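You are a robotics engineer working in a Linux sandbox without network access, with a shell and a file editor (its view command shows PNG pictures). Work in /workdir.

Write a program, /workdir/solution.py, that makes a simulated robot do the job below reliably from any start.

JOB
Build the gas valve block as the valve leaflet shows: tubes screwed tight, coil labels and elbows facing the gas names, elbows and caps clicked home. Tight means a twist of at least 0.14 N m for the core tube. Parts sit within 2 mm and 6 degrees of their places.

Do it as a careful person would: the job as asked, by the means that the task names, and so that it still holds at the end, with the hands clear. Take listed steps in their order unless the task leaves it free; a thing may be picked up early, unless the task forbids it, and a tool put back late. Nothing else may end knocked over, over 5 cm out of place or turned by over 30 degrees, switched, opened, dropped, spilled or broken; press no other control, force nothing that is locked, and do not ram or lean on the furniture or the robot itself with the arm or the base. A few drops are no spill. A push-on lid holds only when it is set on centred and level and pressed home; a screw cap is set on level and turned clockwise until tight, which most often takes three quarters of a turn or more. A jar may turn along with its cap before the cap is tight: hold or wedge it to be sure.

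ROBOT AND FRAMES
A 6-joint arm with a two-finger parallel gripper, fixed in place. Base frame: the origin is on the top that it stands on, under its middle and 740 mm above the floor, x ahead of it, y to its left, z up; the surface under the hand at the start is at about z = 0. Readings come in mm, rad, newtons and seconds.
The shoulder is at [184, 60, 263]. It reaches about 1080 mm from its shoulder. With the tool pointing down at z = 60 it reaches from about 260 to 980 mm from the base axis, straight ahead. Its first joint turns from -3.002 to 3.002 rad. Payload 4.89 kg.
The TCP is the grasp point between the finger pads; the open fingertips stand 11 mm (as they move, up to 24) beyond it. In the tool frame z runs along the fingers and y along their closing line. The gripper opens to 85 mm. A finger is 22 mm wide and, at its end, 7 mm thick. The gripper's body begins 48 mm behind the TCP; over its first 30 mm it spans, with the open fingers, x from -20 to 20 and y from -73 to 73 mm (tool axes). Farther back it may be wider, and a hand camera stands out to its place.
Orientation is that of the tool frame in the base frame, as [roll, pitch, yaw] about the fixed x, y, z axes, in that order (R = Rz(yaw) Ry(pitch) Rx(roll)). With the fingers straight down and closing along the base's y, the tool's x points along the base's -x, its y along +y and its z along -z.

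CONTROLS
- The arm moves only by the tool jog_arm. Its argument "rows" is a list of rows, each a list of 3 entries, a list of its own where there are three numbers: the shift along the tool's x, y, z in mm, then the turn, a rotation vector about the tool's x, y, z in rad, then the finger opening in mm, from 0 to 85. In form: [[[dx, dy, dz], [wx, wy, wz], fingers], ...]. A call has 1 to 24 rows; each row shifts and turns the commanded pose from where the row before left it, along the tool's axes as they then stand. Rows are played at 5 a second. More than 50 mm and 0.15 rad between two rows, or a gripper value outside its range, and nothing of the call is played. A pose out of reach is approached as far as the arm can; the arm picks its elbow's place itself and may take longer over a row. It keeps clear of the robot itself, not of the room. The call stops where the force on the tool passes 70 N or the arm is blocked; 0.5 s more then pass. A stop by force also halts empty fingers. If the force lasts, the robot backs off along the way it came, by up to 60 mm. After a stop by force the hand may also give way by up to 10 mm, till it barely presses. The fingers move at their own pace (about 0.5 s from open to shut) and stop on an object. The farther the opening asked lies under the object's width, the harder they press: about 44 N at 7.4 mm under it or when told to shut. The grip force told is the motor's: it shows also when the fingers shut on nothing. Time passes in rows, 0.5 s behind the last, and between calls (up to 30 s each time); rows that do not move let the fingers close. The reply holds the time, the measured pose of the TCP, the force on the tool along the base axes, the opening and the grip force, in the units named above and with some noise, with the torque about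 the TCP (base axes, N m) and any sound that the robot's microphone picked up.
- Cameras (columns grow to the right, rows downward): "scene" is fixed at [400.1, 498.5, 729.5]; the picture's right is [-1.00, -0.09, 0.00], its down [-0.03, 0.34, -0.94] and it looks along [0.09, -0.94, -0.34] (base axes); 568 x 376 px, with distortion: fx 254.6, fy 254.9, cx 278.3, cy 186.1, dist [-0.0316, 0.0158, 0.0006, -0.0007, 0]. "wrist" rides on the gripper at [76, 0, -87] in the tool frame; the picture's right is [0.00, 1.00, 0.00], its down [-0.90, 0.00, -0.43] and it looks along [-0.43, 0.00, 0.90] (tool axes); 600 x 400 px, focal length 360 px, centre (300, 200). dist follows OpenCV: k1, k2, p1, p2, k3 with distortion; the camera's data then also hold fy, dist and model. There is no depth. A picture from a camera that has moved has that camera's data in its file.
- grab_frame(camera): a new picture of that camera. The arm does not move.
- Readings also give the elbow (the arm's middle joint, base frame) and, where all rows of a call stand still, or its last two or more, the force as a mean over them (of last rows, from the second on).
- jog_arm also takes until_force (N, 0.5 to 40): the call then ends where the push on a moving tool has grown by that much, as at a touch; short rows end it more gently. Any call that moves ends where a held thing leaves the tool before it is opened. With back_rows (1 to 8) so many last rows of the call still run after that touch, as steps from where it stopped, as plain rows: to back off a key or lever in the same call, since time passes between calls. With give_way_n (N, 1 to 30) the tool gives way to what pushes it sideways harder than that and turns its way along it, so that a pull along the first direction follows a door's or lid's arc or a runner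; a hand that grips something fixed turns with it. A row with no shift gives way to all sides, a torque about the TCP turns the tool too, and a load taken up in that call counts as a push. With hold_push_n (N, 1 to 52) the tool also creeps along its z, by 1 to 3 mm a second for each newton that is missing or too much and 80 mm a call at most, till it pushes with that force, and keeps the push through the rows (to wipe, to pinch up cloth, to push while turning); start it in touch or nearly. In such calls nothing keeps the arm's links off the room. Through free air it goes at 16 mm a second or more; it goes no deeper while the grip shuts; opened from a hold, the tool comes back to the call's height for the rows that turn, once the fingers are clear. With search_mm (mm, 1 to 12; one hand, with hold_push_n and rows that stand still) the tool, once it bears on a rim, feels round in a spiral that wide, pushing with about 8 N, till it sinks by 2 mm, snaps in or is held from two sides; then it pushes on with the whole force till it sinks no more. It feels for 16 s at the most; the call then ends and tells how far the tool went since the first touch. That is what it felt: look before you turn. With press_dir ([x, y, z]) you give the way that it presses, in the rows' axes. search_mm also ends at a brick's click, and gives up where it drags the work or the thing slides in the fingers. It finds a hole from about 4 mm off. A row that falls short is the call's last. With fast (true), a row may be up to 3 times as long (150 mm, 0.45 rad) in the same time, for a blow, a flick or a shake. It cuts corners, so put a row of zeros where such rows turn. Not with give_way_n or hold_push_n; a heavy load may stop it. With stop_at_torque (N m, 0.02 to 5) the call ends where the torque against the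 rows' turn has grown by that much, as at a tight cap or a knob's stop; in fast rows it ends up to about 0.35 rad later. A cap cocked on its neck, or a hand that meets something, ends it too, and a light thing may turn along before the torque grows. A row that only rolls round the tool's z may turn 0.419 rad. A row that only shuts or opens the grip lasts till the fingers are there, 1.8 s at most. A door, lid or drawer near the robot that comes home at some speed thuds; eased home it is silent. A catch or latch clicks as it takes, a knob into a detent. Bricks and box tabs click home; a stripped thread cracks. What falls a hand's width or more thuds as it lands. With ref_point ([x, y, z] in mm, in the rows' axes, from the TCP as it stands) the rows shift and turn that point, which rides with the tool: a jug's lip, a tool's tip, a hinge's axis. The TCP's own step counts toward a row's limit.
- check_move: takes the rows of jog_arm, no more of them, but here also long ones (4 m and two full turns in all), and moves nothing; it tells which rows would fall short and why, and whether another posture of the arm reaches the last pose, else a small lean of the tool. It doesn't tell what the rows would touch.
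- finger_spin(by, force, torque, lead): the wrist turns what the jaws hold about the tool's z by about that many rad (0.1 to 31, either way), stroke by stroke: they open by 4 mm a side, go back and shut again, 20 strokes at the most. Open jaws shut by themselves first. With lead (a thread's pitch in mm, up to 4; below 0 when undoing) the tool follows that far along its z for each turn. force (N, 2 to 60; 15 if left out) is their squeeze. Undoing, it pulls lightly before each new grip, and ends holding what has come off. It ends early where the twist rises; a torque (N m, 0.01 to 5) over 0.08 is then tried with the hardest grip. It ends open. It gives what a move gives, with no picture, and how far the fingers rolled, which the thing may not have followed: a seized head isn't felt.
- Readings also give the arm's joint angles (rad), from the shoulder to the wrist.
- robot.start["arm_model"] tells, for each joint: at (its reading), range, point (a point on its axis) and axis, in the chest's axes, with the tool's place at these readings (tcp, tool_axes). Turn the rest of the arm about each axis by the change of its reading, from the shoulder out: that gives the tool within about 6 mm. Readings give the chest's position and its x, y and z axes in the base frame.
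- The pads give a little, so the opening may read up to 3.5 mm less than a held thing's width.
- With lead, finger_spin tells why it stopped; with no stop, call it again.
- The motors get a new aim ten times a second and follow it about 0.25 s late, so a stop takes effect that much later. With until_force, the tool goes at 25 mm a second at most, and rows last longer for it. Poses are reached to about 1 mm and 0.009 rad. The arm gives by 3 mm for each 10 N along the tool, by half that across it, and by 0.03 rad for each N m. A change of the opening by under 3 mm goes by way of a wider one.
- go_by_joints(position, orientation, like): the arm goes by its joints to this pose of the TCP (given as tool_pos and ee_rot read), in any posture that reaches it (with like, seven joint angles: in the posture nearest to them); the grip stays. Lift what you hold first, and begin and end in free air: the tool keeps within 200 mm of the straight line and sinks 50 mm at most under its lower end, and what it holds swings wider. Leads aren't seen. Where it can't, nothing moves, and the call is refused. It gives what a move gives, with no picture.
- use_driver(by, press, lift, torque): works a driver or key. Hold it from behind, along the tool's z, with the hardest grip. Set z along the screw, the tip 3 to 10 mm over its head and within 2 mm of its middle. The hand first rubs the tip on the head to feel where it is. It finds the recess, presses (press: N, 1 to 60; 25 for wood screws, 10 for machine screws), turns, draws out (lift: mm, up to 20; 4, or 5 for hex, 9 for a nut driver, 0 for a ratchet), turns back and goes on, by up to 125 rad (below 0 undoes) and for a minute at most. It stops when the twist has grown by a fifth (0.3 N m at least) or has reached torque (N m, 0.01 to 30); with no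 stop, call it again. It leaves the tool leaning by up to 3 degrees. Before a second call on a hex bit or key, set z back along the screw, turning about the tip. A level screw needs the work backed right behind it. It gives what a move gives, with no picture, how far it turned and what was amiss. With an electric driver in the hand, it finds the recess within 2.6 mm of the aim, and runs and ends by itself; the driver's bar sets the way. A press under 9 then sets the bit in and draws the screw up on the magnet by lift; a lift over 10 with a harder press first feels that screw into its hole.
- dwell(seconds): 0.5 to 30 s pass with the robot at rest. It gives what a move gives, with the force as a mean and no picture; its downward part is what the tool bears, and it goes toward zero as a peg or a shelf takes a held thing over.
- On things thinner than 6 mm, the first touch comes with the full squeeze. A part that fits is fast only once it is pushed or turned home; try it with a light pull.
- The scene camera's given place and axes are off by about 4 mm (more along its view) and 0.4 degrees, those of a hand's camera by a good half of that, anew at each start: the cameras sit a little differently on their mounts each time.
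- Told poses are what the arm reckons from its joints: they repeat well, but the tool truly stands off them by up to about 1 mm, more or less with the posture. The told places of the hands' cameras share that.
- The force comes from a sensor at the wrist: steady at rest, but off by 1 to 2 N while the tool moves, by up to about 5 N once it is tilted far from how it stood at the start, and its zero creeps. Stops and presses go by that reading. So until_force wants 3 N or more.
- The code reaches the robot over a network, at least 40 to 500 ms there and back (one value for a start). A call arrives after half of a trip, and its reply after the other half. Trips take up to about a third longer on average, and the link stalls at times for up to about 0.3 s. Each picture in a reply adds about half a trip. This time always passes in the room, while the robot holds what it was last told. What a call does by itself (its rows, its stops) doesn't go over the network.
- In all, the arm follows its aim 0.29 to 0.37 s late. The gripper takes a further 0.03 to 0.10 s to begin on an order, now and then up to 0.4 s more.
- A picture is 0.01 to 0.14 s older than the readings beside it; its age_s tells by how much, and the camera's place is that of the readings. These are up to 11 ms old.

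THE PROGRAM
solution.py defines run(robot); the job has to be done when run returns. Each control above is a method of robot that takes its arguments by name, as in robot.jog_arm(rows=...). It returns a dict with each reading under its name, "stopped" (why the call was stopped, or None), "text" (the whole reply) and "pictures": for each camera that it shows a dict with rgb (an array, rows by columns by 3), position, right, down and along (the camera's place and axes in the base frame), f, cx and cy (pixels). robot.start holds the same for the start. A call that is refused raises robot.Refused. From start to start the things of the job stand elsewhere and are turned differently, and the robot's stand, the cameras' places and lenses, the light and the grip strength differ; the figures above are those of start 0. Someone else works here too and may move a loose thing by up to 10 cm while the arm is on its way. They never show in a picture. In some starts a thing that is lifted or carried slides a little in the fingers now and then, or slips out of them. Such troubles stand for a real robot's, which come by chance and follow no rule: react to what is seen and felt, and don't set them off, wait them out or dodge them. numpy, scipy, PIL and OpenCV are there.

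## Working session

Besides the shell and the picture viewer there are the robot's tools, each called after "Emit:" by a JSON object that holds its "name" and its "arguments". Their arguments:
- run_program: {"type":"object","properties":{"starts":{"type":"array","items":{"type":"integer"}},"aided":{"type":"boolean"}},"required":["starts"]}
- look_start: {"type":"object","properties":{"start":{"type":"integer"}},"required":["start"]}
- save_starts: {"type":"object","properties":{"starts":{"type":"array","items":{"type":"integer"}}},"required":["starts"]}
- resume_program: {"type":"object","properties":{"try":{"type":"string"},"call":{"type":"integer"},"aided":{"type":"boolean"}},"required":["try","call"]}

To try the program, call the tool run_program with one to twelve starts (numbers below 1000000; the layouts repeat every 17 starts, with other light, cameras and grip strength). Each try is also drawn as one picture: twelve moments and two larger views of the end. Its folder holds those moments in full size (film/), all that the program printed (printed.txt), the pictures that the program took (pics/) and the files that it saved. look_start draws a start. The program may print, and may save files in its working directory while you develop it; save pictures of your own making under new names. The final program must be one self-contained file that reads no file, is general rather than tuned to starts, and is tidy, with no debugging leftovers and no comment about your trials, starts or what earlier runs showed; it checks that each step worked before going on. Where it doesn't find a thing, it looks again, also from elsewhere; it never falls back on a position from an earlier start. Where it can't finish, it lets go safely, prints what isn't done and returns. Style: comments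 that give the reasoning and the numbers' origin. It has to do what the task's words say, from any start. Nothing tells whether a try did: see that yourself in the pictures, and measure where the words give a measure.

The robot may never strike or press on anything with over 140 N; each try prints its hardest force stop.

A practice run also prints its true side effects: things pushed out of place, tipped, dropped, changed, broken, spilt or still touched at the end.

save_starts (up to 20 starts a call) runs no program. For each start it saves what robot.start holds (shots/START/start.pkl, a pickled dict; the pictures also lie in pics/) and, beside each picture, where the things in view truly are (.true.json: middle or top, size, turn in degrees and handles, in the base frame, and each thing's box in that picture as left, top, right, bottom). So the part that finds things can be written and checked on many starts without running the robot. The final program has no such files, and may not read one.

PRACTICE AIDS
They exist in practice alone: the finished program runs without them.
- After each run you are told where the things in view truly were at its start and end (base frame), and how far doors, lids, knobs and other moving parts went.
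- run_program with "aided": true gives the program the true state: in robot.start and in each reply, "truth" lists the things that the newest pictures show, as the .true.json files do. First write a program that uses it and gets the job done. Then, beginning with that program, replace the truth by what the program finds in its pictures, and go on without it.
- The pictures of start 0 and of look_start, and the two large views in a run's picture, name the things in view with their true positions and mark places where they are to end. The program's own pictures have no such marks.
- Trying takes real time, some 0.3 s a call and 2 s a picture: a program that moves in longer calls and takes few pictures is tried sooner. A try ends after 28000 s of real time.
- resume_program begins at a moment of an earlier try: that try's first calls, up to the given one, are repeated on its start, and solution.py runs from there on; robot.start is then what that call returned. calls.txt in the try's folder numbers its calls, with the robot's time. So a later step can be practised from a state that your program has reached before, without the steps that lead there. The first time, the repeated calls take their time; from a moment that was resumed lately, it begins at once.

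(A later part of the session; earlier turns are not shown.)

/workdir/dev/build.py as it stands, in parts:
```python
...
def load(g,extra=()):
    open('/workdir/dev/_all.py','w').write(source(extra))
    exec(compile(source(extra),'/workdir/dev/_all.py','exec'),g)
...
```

Emit:
{"name": "run_program", "arguments": {"starts": [251,252,253,254,255,256,257,258]}}

```text
start 251: the program ran to its end; ended at 1190 s after 490 calls; force stops 0; side effects: none; picture: runs/045_start251/film.png
truly, at the start (base frame, mm): valve plunger middle [897.0, -238.0, 20.0], turned -66.0 degrees; valve coil middle [225.0, -333.0, 22.0], turned 112.0 degrees; valve plunger middle [617.0, -173.0, 20.0], turned -36.0 degrees; valve coil middle [356.0, -390.0, 17.0], turned 154.0 degrees; valve plunger middle [654.0, -173.0, 20.0], turned 157.0 degrees; valve coil middle [485.0, -188.0, 17.0], turned 56.0 degrees; core tube middle [751.0, -188.0, 30.0], turned 80.0 degrees; coil cap middle [346.0, -168.0, 6.0], turned -138.0 degrees; green hose elbow middle [816.0, -143.0, 8.0], turned -156.0 degrees; core tube middle [864.0, -349.0, 30.0], turned 178.0 degrees; coil cap middle [574.0, -164.0, 6.0], turned 164.0 degrees; red hose elbow middle [659.0, -106.0, 8.0], turned -146.0 degrees; core tube middle [455.0, -408.0, 30.0], turned -138.0 degrees; coil cap middle [288.0, -284.0, 11.0], turned 57.0 degrees; blue hose elbow middle [836.0, -421.0, 9.0], turned 95.0 degrees; gas manifold middle [500.0, -290.0, 22.0], turned -180.0 degrees
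truly, at the end (base frame, mm): valve coil middle [434.0, -313.0, 72.0], turned -179.0 degrees; valve coil middle [500.0, -313.0, 72.0], turned -180.0 degrees; valve coil middle [565.0, -312.0, 72.0], turned 180.0 degrees; core tube middle [500.0, -307.0, 67.0], turned 64.0 degrees; coil cap middle [500.0, -307.0, 96.0], turned -138.0 degrees; green hose elbow middle [566.0, -257.0, 46.0], turned 180.0 degrees; core tube middle [434.0, -307.0, 67.0], turned 160.0 degrees; coil cap middle [566.0, -307.0, 96.0], turned 152.0 degrees; red hose elbow middle [500.0, -257.0, 46.0], turned 180.0 degrees; core tube middle [566.0, -307.0, 67.0], turned -122.0 degrees; coil cap middle [434.0, -307.0, 96.0], turned 75.0 degrees; blue hose elbow middle [434.0, -257.0, 46.0], turned 180.0 degrees; gas manifold middle [500.0, -289.0, 22.0], turned 180.0 degrees; coil rack middle [260.0, -273.0, 8.0], turned 176.0 degrees; valve leaflet middle [500.0, -540.0, 133.0], turned 180.0 degrees; plunger rack middle [744.0, -294.0, 10.0], turned 179.0 degrees
green elbow, green station: the part is not between the fingers
The valve block is built.

start 252: the program ran to its end; ended at 1120 s after 480 calls; force stops 0; side effects: none; picture: runs/045_start252/film.png
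truly, at the start (base frame, mm): valve plunger middle [-13.0, 697.0, 20.0], turned 141.0 degrees; valve coil middle [101.0, 342.0, 17.0], turned 163.0 degrees; valve plunger middle [370.0, 559.0, 20.0], turned -39.0 degrees; valve coil middle [366.0, 674.0, 17.0], turned 12.0 degrees; valve plunger middle [72.0, 739.0, 20.0], turned 134.0 degrees; valve coil middle [303.0, 285.0, 22.0], turned -10.0 degrees; core tube middle [111.0, 950.0, 30.0], turned 72.0 degrees; coil cap middle [47.0, 438.0, 6.0], turned 8.0 degrees; green hose elbow middle [295.0, 736.0, 16.0], turned 177.0 degrees; core tube middle [316.0, 982.0, 30.0], turned 93.0 degrees; coil cap middle [131.0, 522.0, 6.0], turned -109.0 degrees; red hose elbow middle [315.0, 633.0, 8.0], turned 0.0 degrees; core tube middle [129.0, 661.0, 30.0], turned 100.0 degrees; coil cap middle [349.0, 507.0, 6.0], turned -134.0 degrees; blue hose elbow middle [325.0, 583.0, 9.0], turned -163.0 degrees; coil rack middle [240.0, 365.0, 8.0], turned -90.0 degrees
truly, at the end (base frame, mm): valve coil middle [263.0, 600.0, 72.0], turned -90.0 degrees; valve coil middle [263.0, 666.0, 72.0], turned -90.0 degrees; valve coil middle [263.0, 533.0, 72.0], turned -90.0 degrees; core tube middle [258.0, 600.0, 67.0], turned 51.0 degrees; coil cap middle [258.0, 666.0, 96.0], turned 0.0 degrees; green hose elbow middle [207.0, 666.0, 46.0], turned -90.0 degrees; core tube middle [257.0, 534.0, 67.0], turned 87.0 degrees; coil cap middle [257.0, 600.0, 95.0], turned -123.0 degrees; red hose elbow middle [207.0, 600.0, 46.0], turned -91.0 degrees; core tube middle [258.0, 666.0, 67.0], turned 96.0 degrees; coil cap middle [257.0, 534.0, 96.0], turned -120.0 degrees; blue hose elbow middle [207.0, 534.0, 46.0], turned -90.0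 degrees; gas manifold middle [240.0, 600.0, 22.0], turned -90.0 degrees; coil rack middle [240.0, 365.0, 8.0], turned -90.0 degrees; plunger rack middle [240.0, 835.0, 10.0], turned -90.0 degrees; valve leaflet middle [508.0, 616.0, 133.0], turned -92.0 degrees
The valve block is built.

start 253: the program ran to its end; ended at 1036 s after 504 calls; force stops 0; side effects: none; picture: runs/045_start253/film.png
truly, at the start (base frame, mm): valve plunger middle [194.0, 664.0, 20.0], turned 0.0 degrees; valve coil middle [387.0, 251.0, 17.0], turned -69.0 degrees; valve plunger middle [125.0, 624.0, 20.0], turned -53.0 degrees; valve coil middle [143.0, 496.0, 17.0], turned -42.0 degrees; valve plunger middle [126.0, 735.0, 20.0], turned -5.0 degrees; valve coil middle [227.0, 200.0, 17.0], turned -92.0 degrees; core tube middle [189.0, 978.0, 30.0], turned -52.0 degrees; coil cap middle [412.0, 328.0, 6.0], turned -148.0 degrees; green hose elbow middle [115.0, 596.0, 8.0], turned 135.0 degrees; core tube middle [139.0, 882.0, 30.0], turned 55.0 degrees; coil cap middle [407.0, 500.0, 6.0], turned -114.0 degrees; red hose elbow middle [174.0, 681.0, 8.0], turned 119.0 degrees; core tube middle [390.0, 681.0, 30.0], turned 78.0 degrees; coil cap middle [191.0, 555.0, 6.0], turned -137.0 degrees; blue hose elbow middle [41.0, 708.0, 9.0], turned -139.0 degrees; gas manifold middle [290.0, 600.0, 22.0], turned -90.0 degrees
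truly, at the end (base frame, mm): valve coil middle [312.0, 600.0, 72.0], turned -90.0 degrees; valve coil middle [311.0, 666.0, 72.0], turned -90.0 degrees; valve coil middle [312.0, 534.0, 72.0], turned -90.0 degrees; core tube middle [307.0, 534.0, 67.0], turned -72.0 degrees; coil cap middle [306.0, 666.0, 96.0], turned -118.0 degrees; green hose elbow middle [256.0, 665.0, 46.0], turned -89.0 degrees; core tube middle [306.0, 600.0, 67.0], turned 37.0 degrees; coil cap middle [307.0, 534.0, 96.0], turned -98.0 degrees; red hose elbow middle [256.0, 600.0, 46.0], turned -90.0 degrees; core tube middle [306.0, 666.0, 67.0], turned 85.0 degrees; coil cap middle [306.0, 600.0, 96.0], turned -143.0 degrees; blue hose elbow middle [257.0, 533.0, 46.0], turned -90.0 degrees; gas manifold middle [288.0, 600.0, 22.0], turned -90.0 degrees; coil rack middle [259.0, 351.0, 8.0], turned -90.0 degrees; plunger rack middle [283.0, 847.0, 10.0], turned -91.0 degrees; valve leaflet middle [551.0, 496.0, 133.0], turned -88.0 degrees
coil, red station: the part is not where it was
The valve block is built.

start 254: the program ran to its end; ended at 1214 s after 507 calls; force stops 0; side effects: none; picture: runs/045_start254/film.png
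truly, at the start (base frame, mm): valve plunger middle [433.0, -498.0, 20.0], turned 6.0 degrees; valve coil middle [368.0, -520.0, 17.0], turned -116.0 degrees; valve plunger middle [342.0, -562.0, 20.0], turned 23.0 degrees; valve coil middle [105.0, -318.0, 20.0], turned -180.0 degrees; valve plunger middle [98.0, -603.0, 20.0], turned -146.0 degrees; valve coil middle [-8.0, -501.0, 17.0], turned 66.0 degrees; core tube middle [429.0, -888.0, 30.0], turned 47.0 degrees; coil cap middle [186.0, -315.0, 6.0], turned 1.0 degrees; green hose elbow middle [540.0, -689.0, 16.0], turned -50.0 degrees; core tube middle [235.0, -741.0, 30.0], turned -28.0 degrees; coil cap middle [-131.0, -380.0, 6.0], turned 82.0 degrees; red hose elbow middle [225.0, -897.0, 8.0], turned -45.0 degrees; core tube middle [204.0, -674.0, 30.0], turned -78.0 degrees; coil cap middle [16.0, -303.0, 11.0], turned -124.0 degrees; blue hose elbow middle [508.0, -816.0, 9.0], turned -158.0 degrees
truly, at the end (base frame, mm): valve coil middle [249.0, -622.0, 72.0], turned 135.0 degrees; valve coil middle [156.0, -528.0, 72.0], turned 135.0 degrees; valve coil middle [202.0, -575.0, 72.0], turned 134.0 degrees; core tube middle [160.0, -524.0, 67.0], turned 25.0 degrees; coil cap middle [253.0, -618.0, 96.0], turned 6.0 degrees; green hose elbow middle [289.0, -582.0, 46.0], turned 135.0 degrees; red hose elbow middle [242.0, -536.0, 46.0], turned 135.0 degrees; coil cap middle [207.0, -571.0, 96.0], turned -105.0 degrees; blue hose elbow middle [195.0, -489.0, 46.0], turned 135.0 degrees; gas manifold middle [219.0, -558.0, 22.0], turned 135.0 degrees; valve leaflet middle [14.0, -728.0, 133.0], turned 135.0 degrees; coil rack middle [53.0, -393.0, 8.0], turned 135.0 degrees; plunger rack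 middle [385.0, -725.0, 10.0], turned 135.0 degrees
cap, blue station: the part is not between the fingers
cap, blue station: no such part is in reach
cap, blue station: no such part is in reach
cap, blue station: no such part is in reach
Stopped: the cap of the blue station could not be fitted.
Not done: cap (blue)

start 255: the program ran to its end; ended at 1102 s after 515 calls; force stops 0; side effects: none; picture: runs/045_start255/film.png
truly, at the start (base frame, mm): valve plunger middle [592.0, -388.0, 20.0], turned -146.0 degrees; valve coil middle [207.0, -434.0, 17.0], turned -89.0 degrees; valve plunger middle [899.0, -345.0, 20.0], turned -48.0 degrees; valve coil middle [289.0, -306.0, 22.0], turned 153.0 degrees; valve plunger middle [763.0, -166.0, 20.0], turned -92.0 degrees; valve coil middle [236.0, -128.0, 17.0], turned 112.0 degrees; core tube middle [837.0, -384.0, 30.0], turned -62.0 degrees; coil cap middle [606.0, -161.0, 6.0], turned 40.0 degrees; green hose elbow middle [673.0, -436.0, 8.0], turned -26.0 degrees; core tube middle [715.0, -135.0, 12.0], turned -167.0 degrees; coil cap middle [396.0, -197.0, 6.0], turned 71.0 degrees; red hose elbow middle [861.0, -173.0, 9.0], turned 96.0 degrees; core tube middle [760.0, -443.0, 30.0], turned 77.0 degrees; coil cap middle [328.0, -251.0, 11.0], turned -81.0 degrees; blue hose elbow middle [673.0, -70.0, 8.0], turned 157.0 degrees; gas manifold middle [500.0, -290.0, 22.0], turned -180.0 degrees
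truly, at the end (base frame, mm): valve coil middle [500.0, -313.0, 72.0], turned 180.0 degrees; valve coil middle [565.0, -313.0, 72.0], turned 179.0 degrees; valve coil middle [433.0, -312.0, 72.0], turned 179.0 degrees; core tube middle [500.0, -307.0, 67.0], turned -69.0 degrees; coil cap middle [566.0, -307.0, 96.0], turned 23.0 degrees; green hose elbow middle [566.0, -257.0, 46.0], turned -180.0 degrees; core tube middle [434.0, -307.0, 67.0], turned 64.0 degrees; coil cap middle [500.0, -307.0, 96.0], turned 74.0 degrees; red hose elbow middle [500.0, -257.0, 46.0], turned -180.0 degrees; core tube middle [566.0, -307.0, 67.0], turned 76.0 degrees; coil cap middle [434.0, -307.0, 96.0], turned -72.0 degrees; blue hose elbow middle [434.0, -257.0, 46.0], turned 179.0 degrees; gas manifold middle [500.0, -289.0, 22.0], turned 180.0 degrees; coil rack middle [246.0, -284.0, 8.0], turned -178.0 degrees; plunger rack middle [735.0, -290.0, 10.0], turned -180.0 degrees; valve leaflet middle [488.0, -550.0, 133.0], turned 179.0 degrees
green elbow, green station: the part is not between the fingers
The valve block is built.

start 256: the program ran to its end; ended at 1174 s after 548 calls; force stops 0; side effects: none; picture: runs/045_start256/film.png
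truly, at the start (base frame, mm): valve plunger middle [448.0, 857.0, 20.0], turned -64.0 degrees; valve coil middle [118.0, 427.0, 17.0], turned 63.0 degrees; valve plunger middle [385.0, 819.0, 20.0], turned -49.0 degrees; valve coil middle [410.0, 329.0, 17.0], turned 102.0 degrees; valve plunger middle [183.0, 583.0, 20.0], turned -96.0 degrees; valve coil middle [181.0, 501.0, 17.0], turned -141.0 degrees; core tube middle [383.0, 604.0, 30.0], turned 3.0 degrees; coil cap middle [341.0, 136.0, 6.0], turned 179.0 degrees; green hose elbow middle [426.0, 944.0, 8.0], turned -16.0 degrees; core tube middle [153.0, 648.0, 30.0], turned -132.0 degrees; coil cap middle [406.0, 269.0, 6.0], turned 130.0 degrees; red hose elbow middle [448.0, 734.0, 8.0], turned 67.0 degrees; core tube middle [412.0, 699.0, 30.0], turned 23.0 degrees; coil cap middle [151.0, 242.0, 6.0], turned -62.0 degrees; blue hose elbow middle [262.0, 892.0, 9.0], turned -47.0 degrees; valve leaflet middle [564.0, 508.0, 133.0], turned -91.0 degrees
truly, at the end (base frame, mm): valve coil middle [313.0, 550.0, 72.0], turned -90.0 degrees; valve coil middle [313.0, 484.0, 72.0], turned -90.0 degrees; valve coil middle [313.0, 616.0, 72.0], turned -90.0 degrees; core tube middle [308.0, 616.0, 67.0], turned 2.0 degrees; coil cap middle [307.0, 550.0, 96.0], turned -129.0 degrees; green hose elbow middle [257.0, 616.0, 46.0], turned -90.0 degrees; core tube middle [307.0, 484.0, 67.0], turned -154.0 degrees; coil cap middle [308.0, 616.0, 96.0], turned 161.0 degrees; red hose elbow middle [257.0, 550.0, 46.0], turned -90.0 degrees; core tube middle [307.0, 550.0, 67.0], turned 30.0 degrees; coil cap middle [307.0, 484.0, 96.0], turned -51.0 degrees; blue hose elbow middle [257.0, 484.0, 46.0],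 turned -89.0 degrees; gas manifold middle [289.0, 550.0, 22.0], turned -90.0 degrees; coil rack middle [290.0, 315.0, 8.0], turned -90.0 degrees; plunger rack middle [253.0, 779.0, 10.0], turned -93.0 degrees; valve leaflet middle [564.0, 508.0, 133.0], turned -91.0 degrees
green elbow, green station: the part does not stand where it was put
coil, green station: the part is not where it was
The valve block is built.

start 257: the program ran to its end; ended at 1001 s after 476 calls; force stops 0; side effects: none; picture: runs/045_start257/film.png
truly, at the start (base frame, mm): valve plunger middle [914.0, -178.0, 20.0], turned 9.0 degrees; valve coil middle [340.0, -312.0, 21.0], turned 14.0 degrees; valve plunger middle [631.0, -102.0, 20.0], turned 174.0 degrees; valve coil middle [332.0, -455.0, 17.0], turned -135.0 degrees; valve plunger middle [553.0, -328.0, 20.0], turned -158.0 degrees; valve coil middle [431.0, -83.0, 17.0], turned 2.0 degrees; core tube middle [808.0, -130.0, 30.0], turned -81.0 degrees; coil cap middle [316.0, -242.0, 11.0], turned 63.0 degrees; green hose elbow middle [844.0, -349.0, 8.0], turned 165.0 degrees; core tube middle [853.0, -92.0, 30.0], turned -100.0 degrees; coil cap middle [174.0, -141.0, 6.0], turned -167.0 degrees; red hose elbow middle [600.0, -121.0, 8.0], turned 58.0 degrees; core tube middle [760.0, -113.0, 30.0], turned 162.0 degrees; coil cap middle [370.0, -104.0, 6.0], turned -21.0 degrees; blue hose elbow middle [912.0, -250.0, 9.0], turned 79.0 degrees; valve leaflet middle [653.0, -506.0, 133.0], turned -178.0 degrees
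truly, at the end (base frame, mm): valve coil middle [550.0, -263.0, 72.0], turned 179.0 degrees; valve coil middle [484.0, -263.0, 72.0], turned -179.0 degrees; valve coil middle [615.0, -263.0, 72.0], turned 180.0 degrees; core tube middle [550.0, -258.0, 67.0], turned -112.0 degrees; coil cap middle [550.0, -258.0, 96.0], turned 90.0 degrees; green hose elbow middle [616.0, -208.0, 46.0], turned -179.0 degrees; core tube middle [484.0, -258.0, 67.0], turned -136.0 degrees; coil cap middle [484.0, -258.0, 96.0], turned -137.0 degrees; red hose elbow middle [550.0, -208.0, 46.0], turned -179.0 degrees; core tube middle [616.0, -258.0, 67.0], turned 144.0 degrees; coil cap middle [616.0, -258.0, 96.0], turned -23.0 degrees; blue hose elbow middle [484.0, -208.0, 46.0], turned -180.0 degrees; gas manifold middle [550.0, -240.0, 22.0], turned -180.0 degrees; coil rack middle [319.0, -228.0, 8.0], turned 178.0 degrees; plunger rack middle [785.0, -240.0, 10.0], turned -180.0 degrees; valve leaflet middle [653.0, -506.0, 133.0], turned -178.0 degrees
The valve block is built.

start 258: the program ran to its end; ended at 979 s after 457 calls; force stops 0; side effects: none; picture: runs/045_start258/film.png
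truly, at the start (base frame, mm): valve plunger middle [901.0, -154.0, 20.0], turned -67.0 degrees; valve coil middle [234.0, -301.0, 22.0], turned 85.0 degrees; valve plunger middle [944.0, -165.0, 20.0], turned 56.0 degrees; valve coil middle [582.0, -42.0, 17.0], turned -61.0 degrees; valve plunger middle [638.0, -354.0, 20.0], turned 80.0 degrees; valve coil middle [509.0, -121.0, 17.0], turned 169.0 degrees; core tube middle [901.0, -262.0, 30.0], turned -113.0 degrees; coil cap middle [208.0, -439.0, 6.0], turned -140.0 degrees; green hose elbow middle [588.0, -348.0, 8.0], turned 99.0 degrees; core tube middle [521.0, -348.0, 30.0], turned -158.0 degrees; coil cap middle [281.0, -174.0, 11.0], turned -84.0 degrees; red hose elbow middle [739.0, -389.0, 8.0], turned 94.0 degrees; core tube middle [888.0, -93.0, 30.0], turned -156.0 degrees; coil cap middle [434.0, -338.0, 6.0], turned 99.0 degrees; blue hose elbow middle [714.0, -95.0, 9.0], turned -123.0 degrees
truly, at the end (base frame, mm): valve coil middle [484.0, -262.0, 72.0], turned 180.0 degrees; valve coil middle [549.0, -263.0, 72.0], turned 180.0 degrees; valve coil middle [616.0, -263.0, 72.0], turned -180.0 degrees; core tube middle [549.0, -257.0, 67.0], turned -118.0 degrees; coil cap middle [549.0, -257.0, 96.0], turned -93.0 degrees; green hose elbow middle [615.0, -207.0, 46.0], turned -180.0 degrees; core tube middle [615.0, -257.0, 67.0], turned -136.0 degrees; coil cap middle [483.0, -257.0, 96.0], turned -65.0 degrees; red hose elbow middle [549.0, -207.0, 46.0], turned 180.0 degrees; core tube middle [483.0, -257.0, 67.0], turned -175.0 degrees; coil cap middle [615.0, -257.0, 95.0], turned 107.0 degrees; blue hose elbow middle [483.0, -207.0, 46.0], turned -180.0 degrees; gas manifold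 middle [549.0, -239.0, 22.0], turned 180.0 degrees; coil rack middle [315.0, -240.0, 8.0], turned 180.0 degrees; plunger rack middle [785.0, -240.0, 10.0], turned -180.0 degrees; valve leaflet middle [474.0, -502.0, 133.0], turned -180.0 degrees
green elbow, green station: it is not fast yet, so it is pressed home
The valve block is built.
```

```bash
cd /workdir; ls runs/045_start254; cat runs/045_start254/printed.txt; ls runs/045_start254/pics | tail -60; tail -90 runs/045_start254/calls.txt | cut -c1-220
```

```text
calls.txt
film
film.png
pics
printed.txt
solution.py
cap, blue station: the part is not between the fingers
cap, blue station: no such part is in reach
cap, blue station: no such part is in reach
cap, blue station: no such part is in reach
Stopped: the cap of the blue station could not be fitted.
Not done: cap (blue)
414_wrist.json
414_wrist.png
418_wrist.json
418_wrist.png
422_wrist.json
422_wrist.png
426_wrist.json
426_wrist.png
434_wrist.json
434_wrist.png
442_wrist.json
442_wrist.png
446_wrist.json
446_wrist.png
454_wrist.json
454_wrist.png
461_wrist.json
461_wrist.png
466_wrist.json
466_wrist.png
475_wrist.json
475_wrist.png
479_wrist.json
479_wrist.png
483_wrist.json
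483_wrist.png
487_wrist.json
487_wrist.png
491_wrist.json
491_wrist.png
495_wrist.json
495_wrist.png
499_wrist.json
499_wrist.png
504_wrist.json
504_wrist.png
508_wrist.json
508_wrist.png
512_wrist.json
512_wrist.png
516_wrist.json
516_wrist.png
520_wrist.json
520_wrist.png
524_wrist.json
524_wrist.png
530_wrist.json
530_wrist.png
534_wrist.json
534_wrist.png
538_wrist.json
538_wrist.png
542_wrist.json
542_wrist.png
546_wrist.json
546_wrist.png
550_wrist.json
550_wrist.png
554_wrist.json
554_wrist.png
418 1039.0 s check_move
419 1044.2 s jog_arm
420 1045.7 s jog_arm
421 1045.9 s grab_frame
422 1047.6 s jog_arm
423 1050.9 s jog_arm
424 1052.4 s jog_arm
425 1053.9 s jog_arm
426 1057.2 s jog_arm
427 1057.7 s check_move
428 1060.6 s jog_arm
429 1062.1 s jog_arm
430 1062.3 s grab_frame
431 1062.8 s check_move
432 1065.5 s jog_arm
433 1067.0 s jog_arm
434 1067.2 s grab_frame
435 1067.6 s check_move
436 1069.9 s jog_arm
437 1071.4 s jog_arm
438 1071.6 s grab_frame
439 1072.0 s check_move
440 1077.5 s jog_arm
441 1079.0 s jog_arm
442 1079.2 s grab_frame
443 1079.6 s check_move
444 1081.7 s jog_arm
445 1083.1 s jog_arm
446 1083.4 s grab_frame
447 1083.9 s check_move
448 1086.8 s jog_arm
449 1088.3 s jog_arm
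450 1088.5 s grab_frame
451 1089.0 s check_move
452 1091.2 s jog_arm
453 1092.7 s jog_arm
454 1092.9 s grab_frame
455 1093.7 s check_move
456 1098.0 s jog_arm
457 1099.5 s jog_arm
458 1099.8 s grab_frame
459 1100.2 s check_move
460 1102.7 s jog_arm
461 1104.2 s jog_arm
462 1104.5 s grab_frame
463 1104.8 s check_move
464 1106.2 s jog_arm
465 1107.7 s jog_arm
466 1107.8 s grab_frame
467 1133.7 s check_move
468 1137.4 s jog_arm
469 1138.9 s jog_arm
470 1139.1 s grab_frame
471 1139.5 s check_move
472 1140.7 s jog_arm
473 1142.2 s jog_arm
474 1142.4 s grab_frame
475 1142.9 s check_move
476 1146.7 s jog_arm
477 1148.2 s jog_arm
478 1148.4 s grab_frame
479 1148.9 s check_move
480 1154.6 s jog_arm
481 1156.1 s jog_arm
482 1157.6 s jog_arm
483 1157.8 s grab_frame
484 1158.2 s check_move
485 1160.3 s jog_arm
486 1161.7 s jog_arm
487 1161.9 s grab_frame
488 1187.9 s check_move
489 1190.0 s jog_arm
490 1191.5 s jog_arm
491 1191.7 s grab_frame
492 1192.1 s check_move
493 1195.2 s jog_arm
494 1196.7 s jog_arm
495 1196.9 s grab_frame
496 1197.3 s check_move
497 1202.4 s jog_arm
498 1203.9 s jog_arm
499 1204.2 s grab_frame
500 1204.5 s check_move
501 1207.7 s jog_arm
502 1209.2 s jog_arm
503 1209.4 s grab_frame
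504 1209.8 s check_move
505 1211.9 s jog_arm
506 1213.4 s jog_arm
507 1213.6 s grab_frame
```

View /workdir/runs/045_start254/film.png

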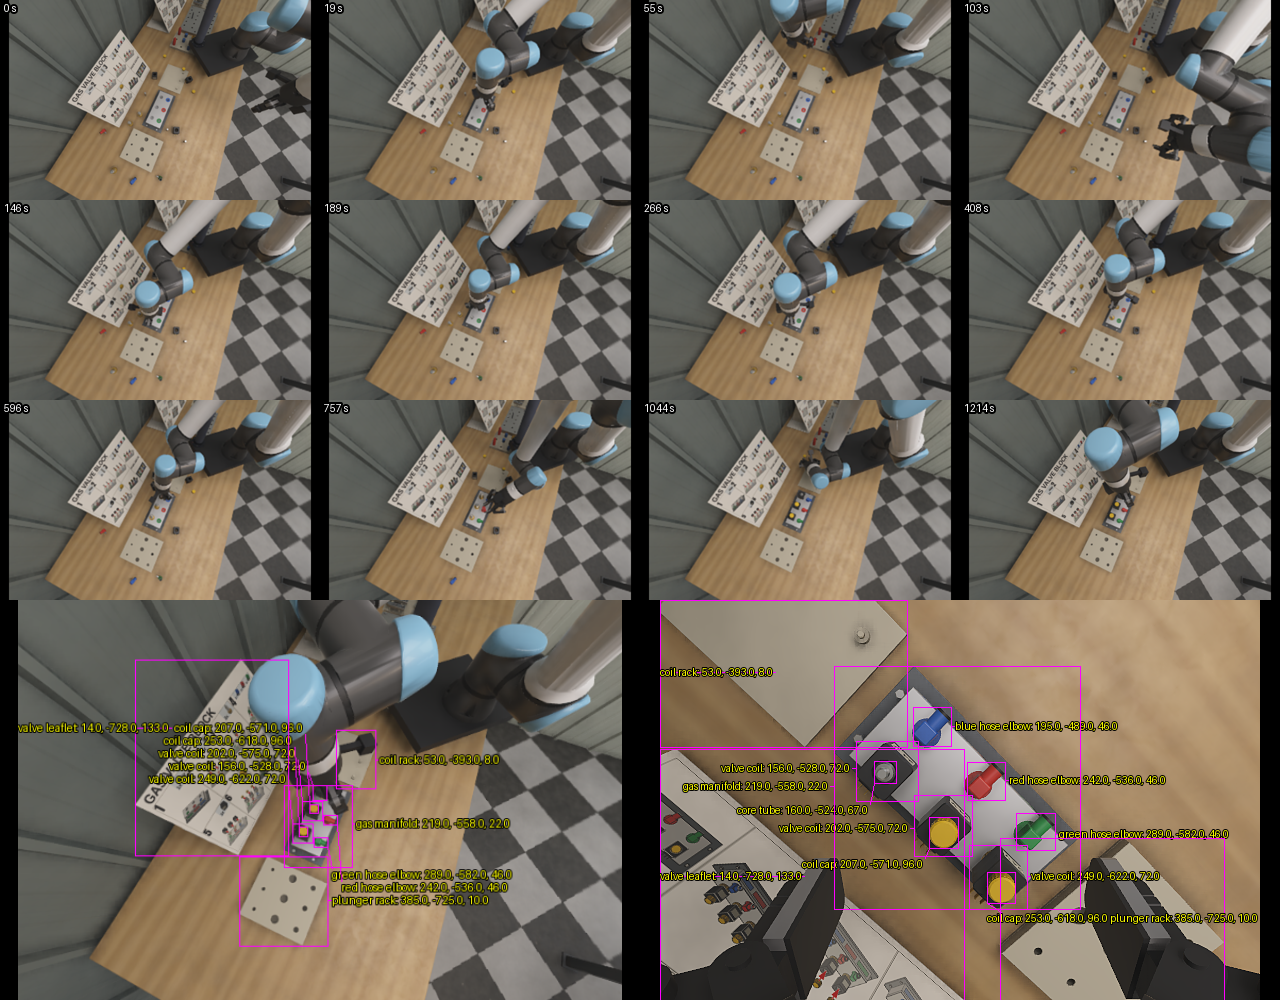

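```bash
cd /workdir; export OMP_NUM_THREADS=1; python - <<'E'
import json,glob,numpy as np
from PIL import Image, ImageDraw
fs=sorted(glob.glob('runs/045_start254/pics/*_wrist.png'))
sel=fs[-26:]
for f in sel:
    j=json.load(open(f[:-4]+'.json'))
    print(f[-13:], {k:(np.round(v,2).tolist() if k in('position','along') else None) for k,v in j.items() if k in('position','along')})
W=Image.new('RGB',(1800,1200))
for i,f in enumerate(sel[3:12]):
    im=Image.open(f).convert('RGB'); ImageDraw.Draw(im).text((5,5),f[-13:],fill=(255,0,0))
    W.paste(im,((i%3)*600,(i//3)*400))
W.save('v/f254a.png')
E
sed -n 395,430p runs/045_start254/calls.txt; wc -l src/*
```

```text
434_wrist.png {'position': [292.7, -553.8, 226.0], 'along': [-0.22, -0.37, -0.9]}
442_wrist.png {'position': [290.1, -552.7, 259.5], 'along': [-0.21, -0.38, -0.9]}
446_wrist.png {'position': [56.3, -350.0, 190.0], 'along': [-0.21, 0.25, -0.94]}
454_wrist.png {'position': [222.4, -580.9, 254.1], 'along': [-0.29, 0.17, -0.94]}
461_wrist.png {'position': [261.4, -603.3, 270.3], 'along': [-0.3, 0.17, -0.94]}
466_wrist.png {'position': [-26.9, -401.5, 162.9], 'along': [-0.56, 0.11, -0.82]}
475_wrist.png {'position': [3.7, -342.4, 282.0], 'along': [-0.4, -0.14, -0.91]}
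479_wrist.png {'position': [9.7, -405.5, 281.6], 'along': [-0.42, 0.07, -0.91]}
483_wrist.png {'position': [-52.5, -493.4, 282.9], 'along': [-0.21, 0.36, -0.91]}
487_wrist.png {'position': [268.4, -510.7, 366.8], 'along': [-0.14, -0.15, -0.98]}
491_wrist.png {'position': [220.9, -490.3, 365.1], 'along': [0.0, -0.21, -0.98]}
495_wrist.png {'position': [366.7, -506.5, 244.5], 'along': [-0.6, -0.22, -0.77]}
499_wrist.png {'position': [275.1, -414.2, 244.2], 'along': [-0.22, -0.6, -0.77]}
504_wrist.png {'position': [10.8, -323.4, 196.1], 'along': [-0.49, 0.09, -0.87]}
508_wrist.png {'position': [-26.2, -426.8, 175.0], 'along': [-0.32, 0.56, -0.76]}
512_wrist.png {'position': [-6.0, -412.1, 173.9], 'along': [-0.41, 0.49, -0.77]}
516_wrist.png {'position': [61.0, -248.6, 286.6], 'along': [-0.3, -0.3, -0.91]}
520_wrist.png {'position': [75.2, -266.8, 287.4], 'along': [-0.35, -0.24, -0.91]}
524_wrist.png {'position': [75.9, -410.4, 287.4], 'along': [-0.35, 0.24, -0.91]}
530_wrist.png {'position': [270.4, -510.6, 366.1], 'along': [-0.15, -0.15, -0.98]}
534_wrist.png {'position': [221.5, -490.2, 366.1], 'along': [0.0, -0.21, -0.98]}
538_wrist.png {'position': [310.9, -453.1, 325.0], 'along': [-0.3, -0.3, -0.91]}
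542_wrist.png {'position': [149.5, -439.8, 325.3], 'along': [0.24, -0.35, -0.91]}
546_wrist.png {'position': [326.5, -615.9, 325.4], 'along': [-0.35, 0.24, -0.91]}
550_wrist.png {'position': [270.3, -510.0, 365.9], 'along': [-0.15, -0.15, -0.98]}
554_wrist.png {'position': [222.2, -490.2, 366.1], 'along': [-0.0, -0.21, -0.98]}
395 987.8 s jog_arm
396 989.2 s jog_arm
397 992.5 s jog_arm
398 992.7 s grab_frame
399 994.3 s check_move
400 998.0 s jog_arm
401 999.5 s jog_arm
402 999.7 s grab_frame
403 1001.3 s jog_arm
404 1004.6 s jog_arm
405 1006.3 s jog_arm
406 1008.4 s jog_arm
407 1008.8 s check_move
408 1011.7 s jog_arm
409 1013.1 s jog_arm
410 1013.3 s grab_frame
411 1015.0 s jog_arm
412 1016.5 s jog_arm
413 1018.5 s jog_arm
414 1021.4 s jog_arm
415 1022.7 s jog_arm
416 1026.0 s jog_arm
417 1026.2 s grab_frame
418 1039.0 s check_move
419 1044.2 s jog_arm
420 1045.7 s jog_arm
421 1045.9 s grab_frame
422 1047.6 s jog_arm
423 1050.9 s jog_arm
424 1052.4 s jog_arm
425 1053.9 s jog_arm
426 1057.2 s jog_arm
427 1057.7 s check_move
428 1060.6 s jog_arm
429 1062.1 s jog_arm
430 1062.3 s grab_frame
   159 src/s1_geom.py
   182 src/s2_shapes.py
    89 src/s3_things.py
   360 src/s4_vision.py
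   288 src/s5_world.py
   484 src/s6_plan.py
   120 src/s7_arm.py
   502 src/s8_job.py
  2184 total
```

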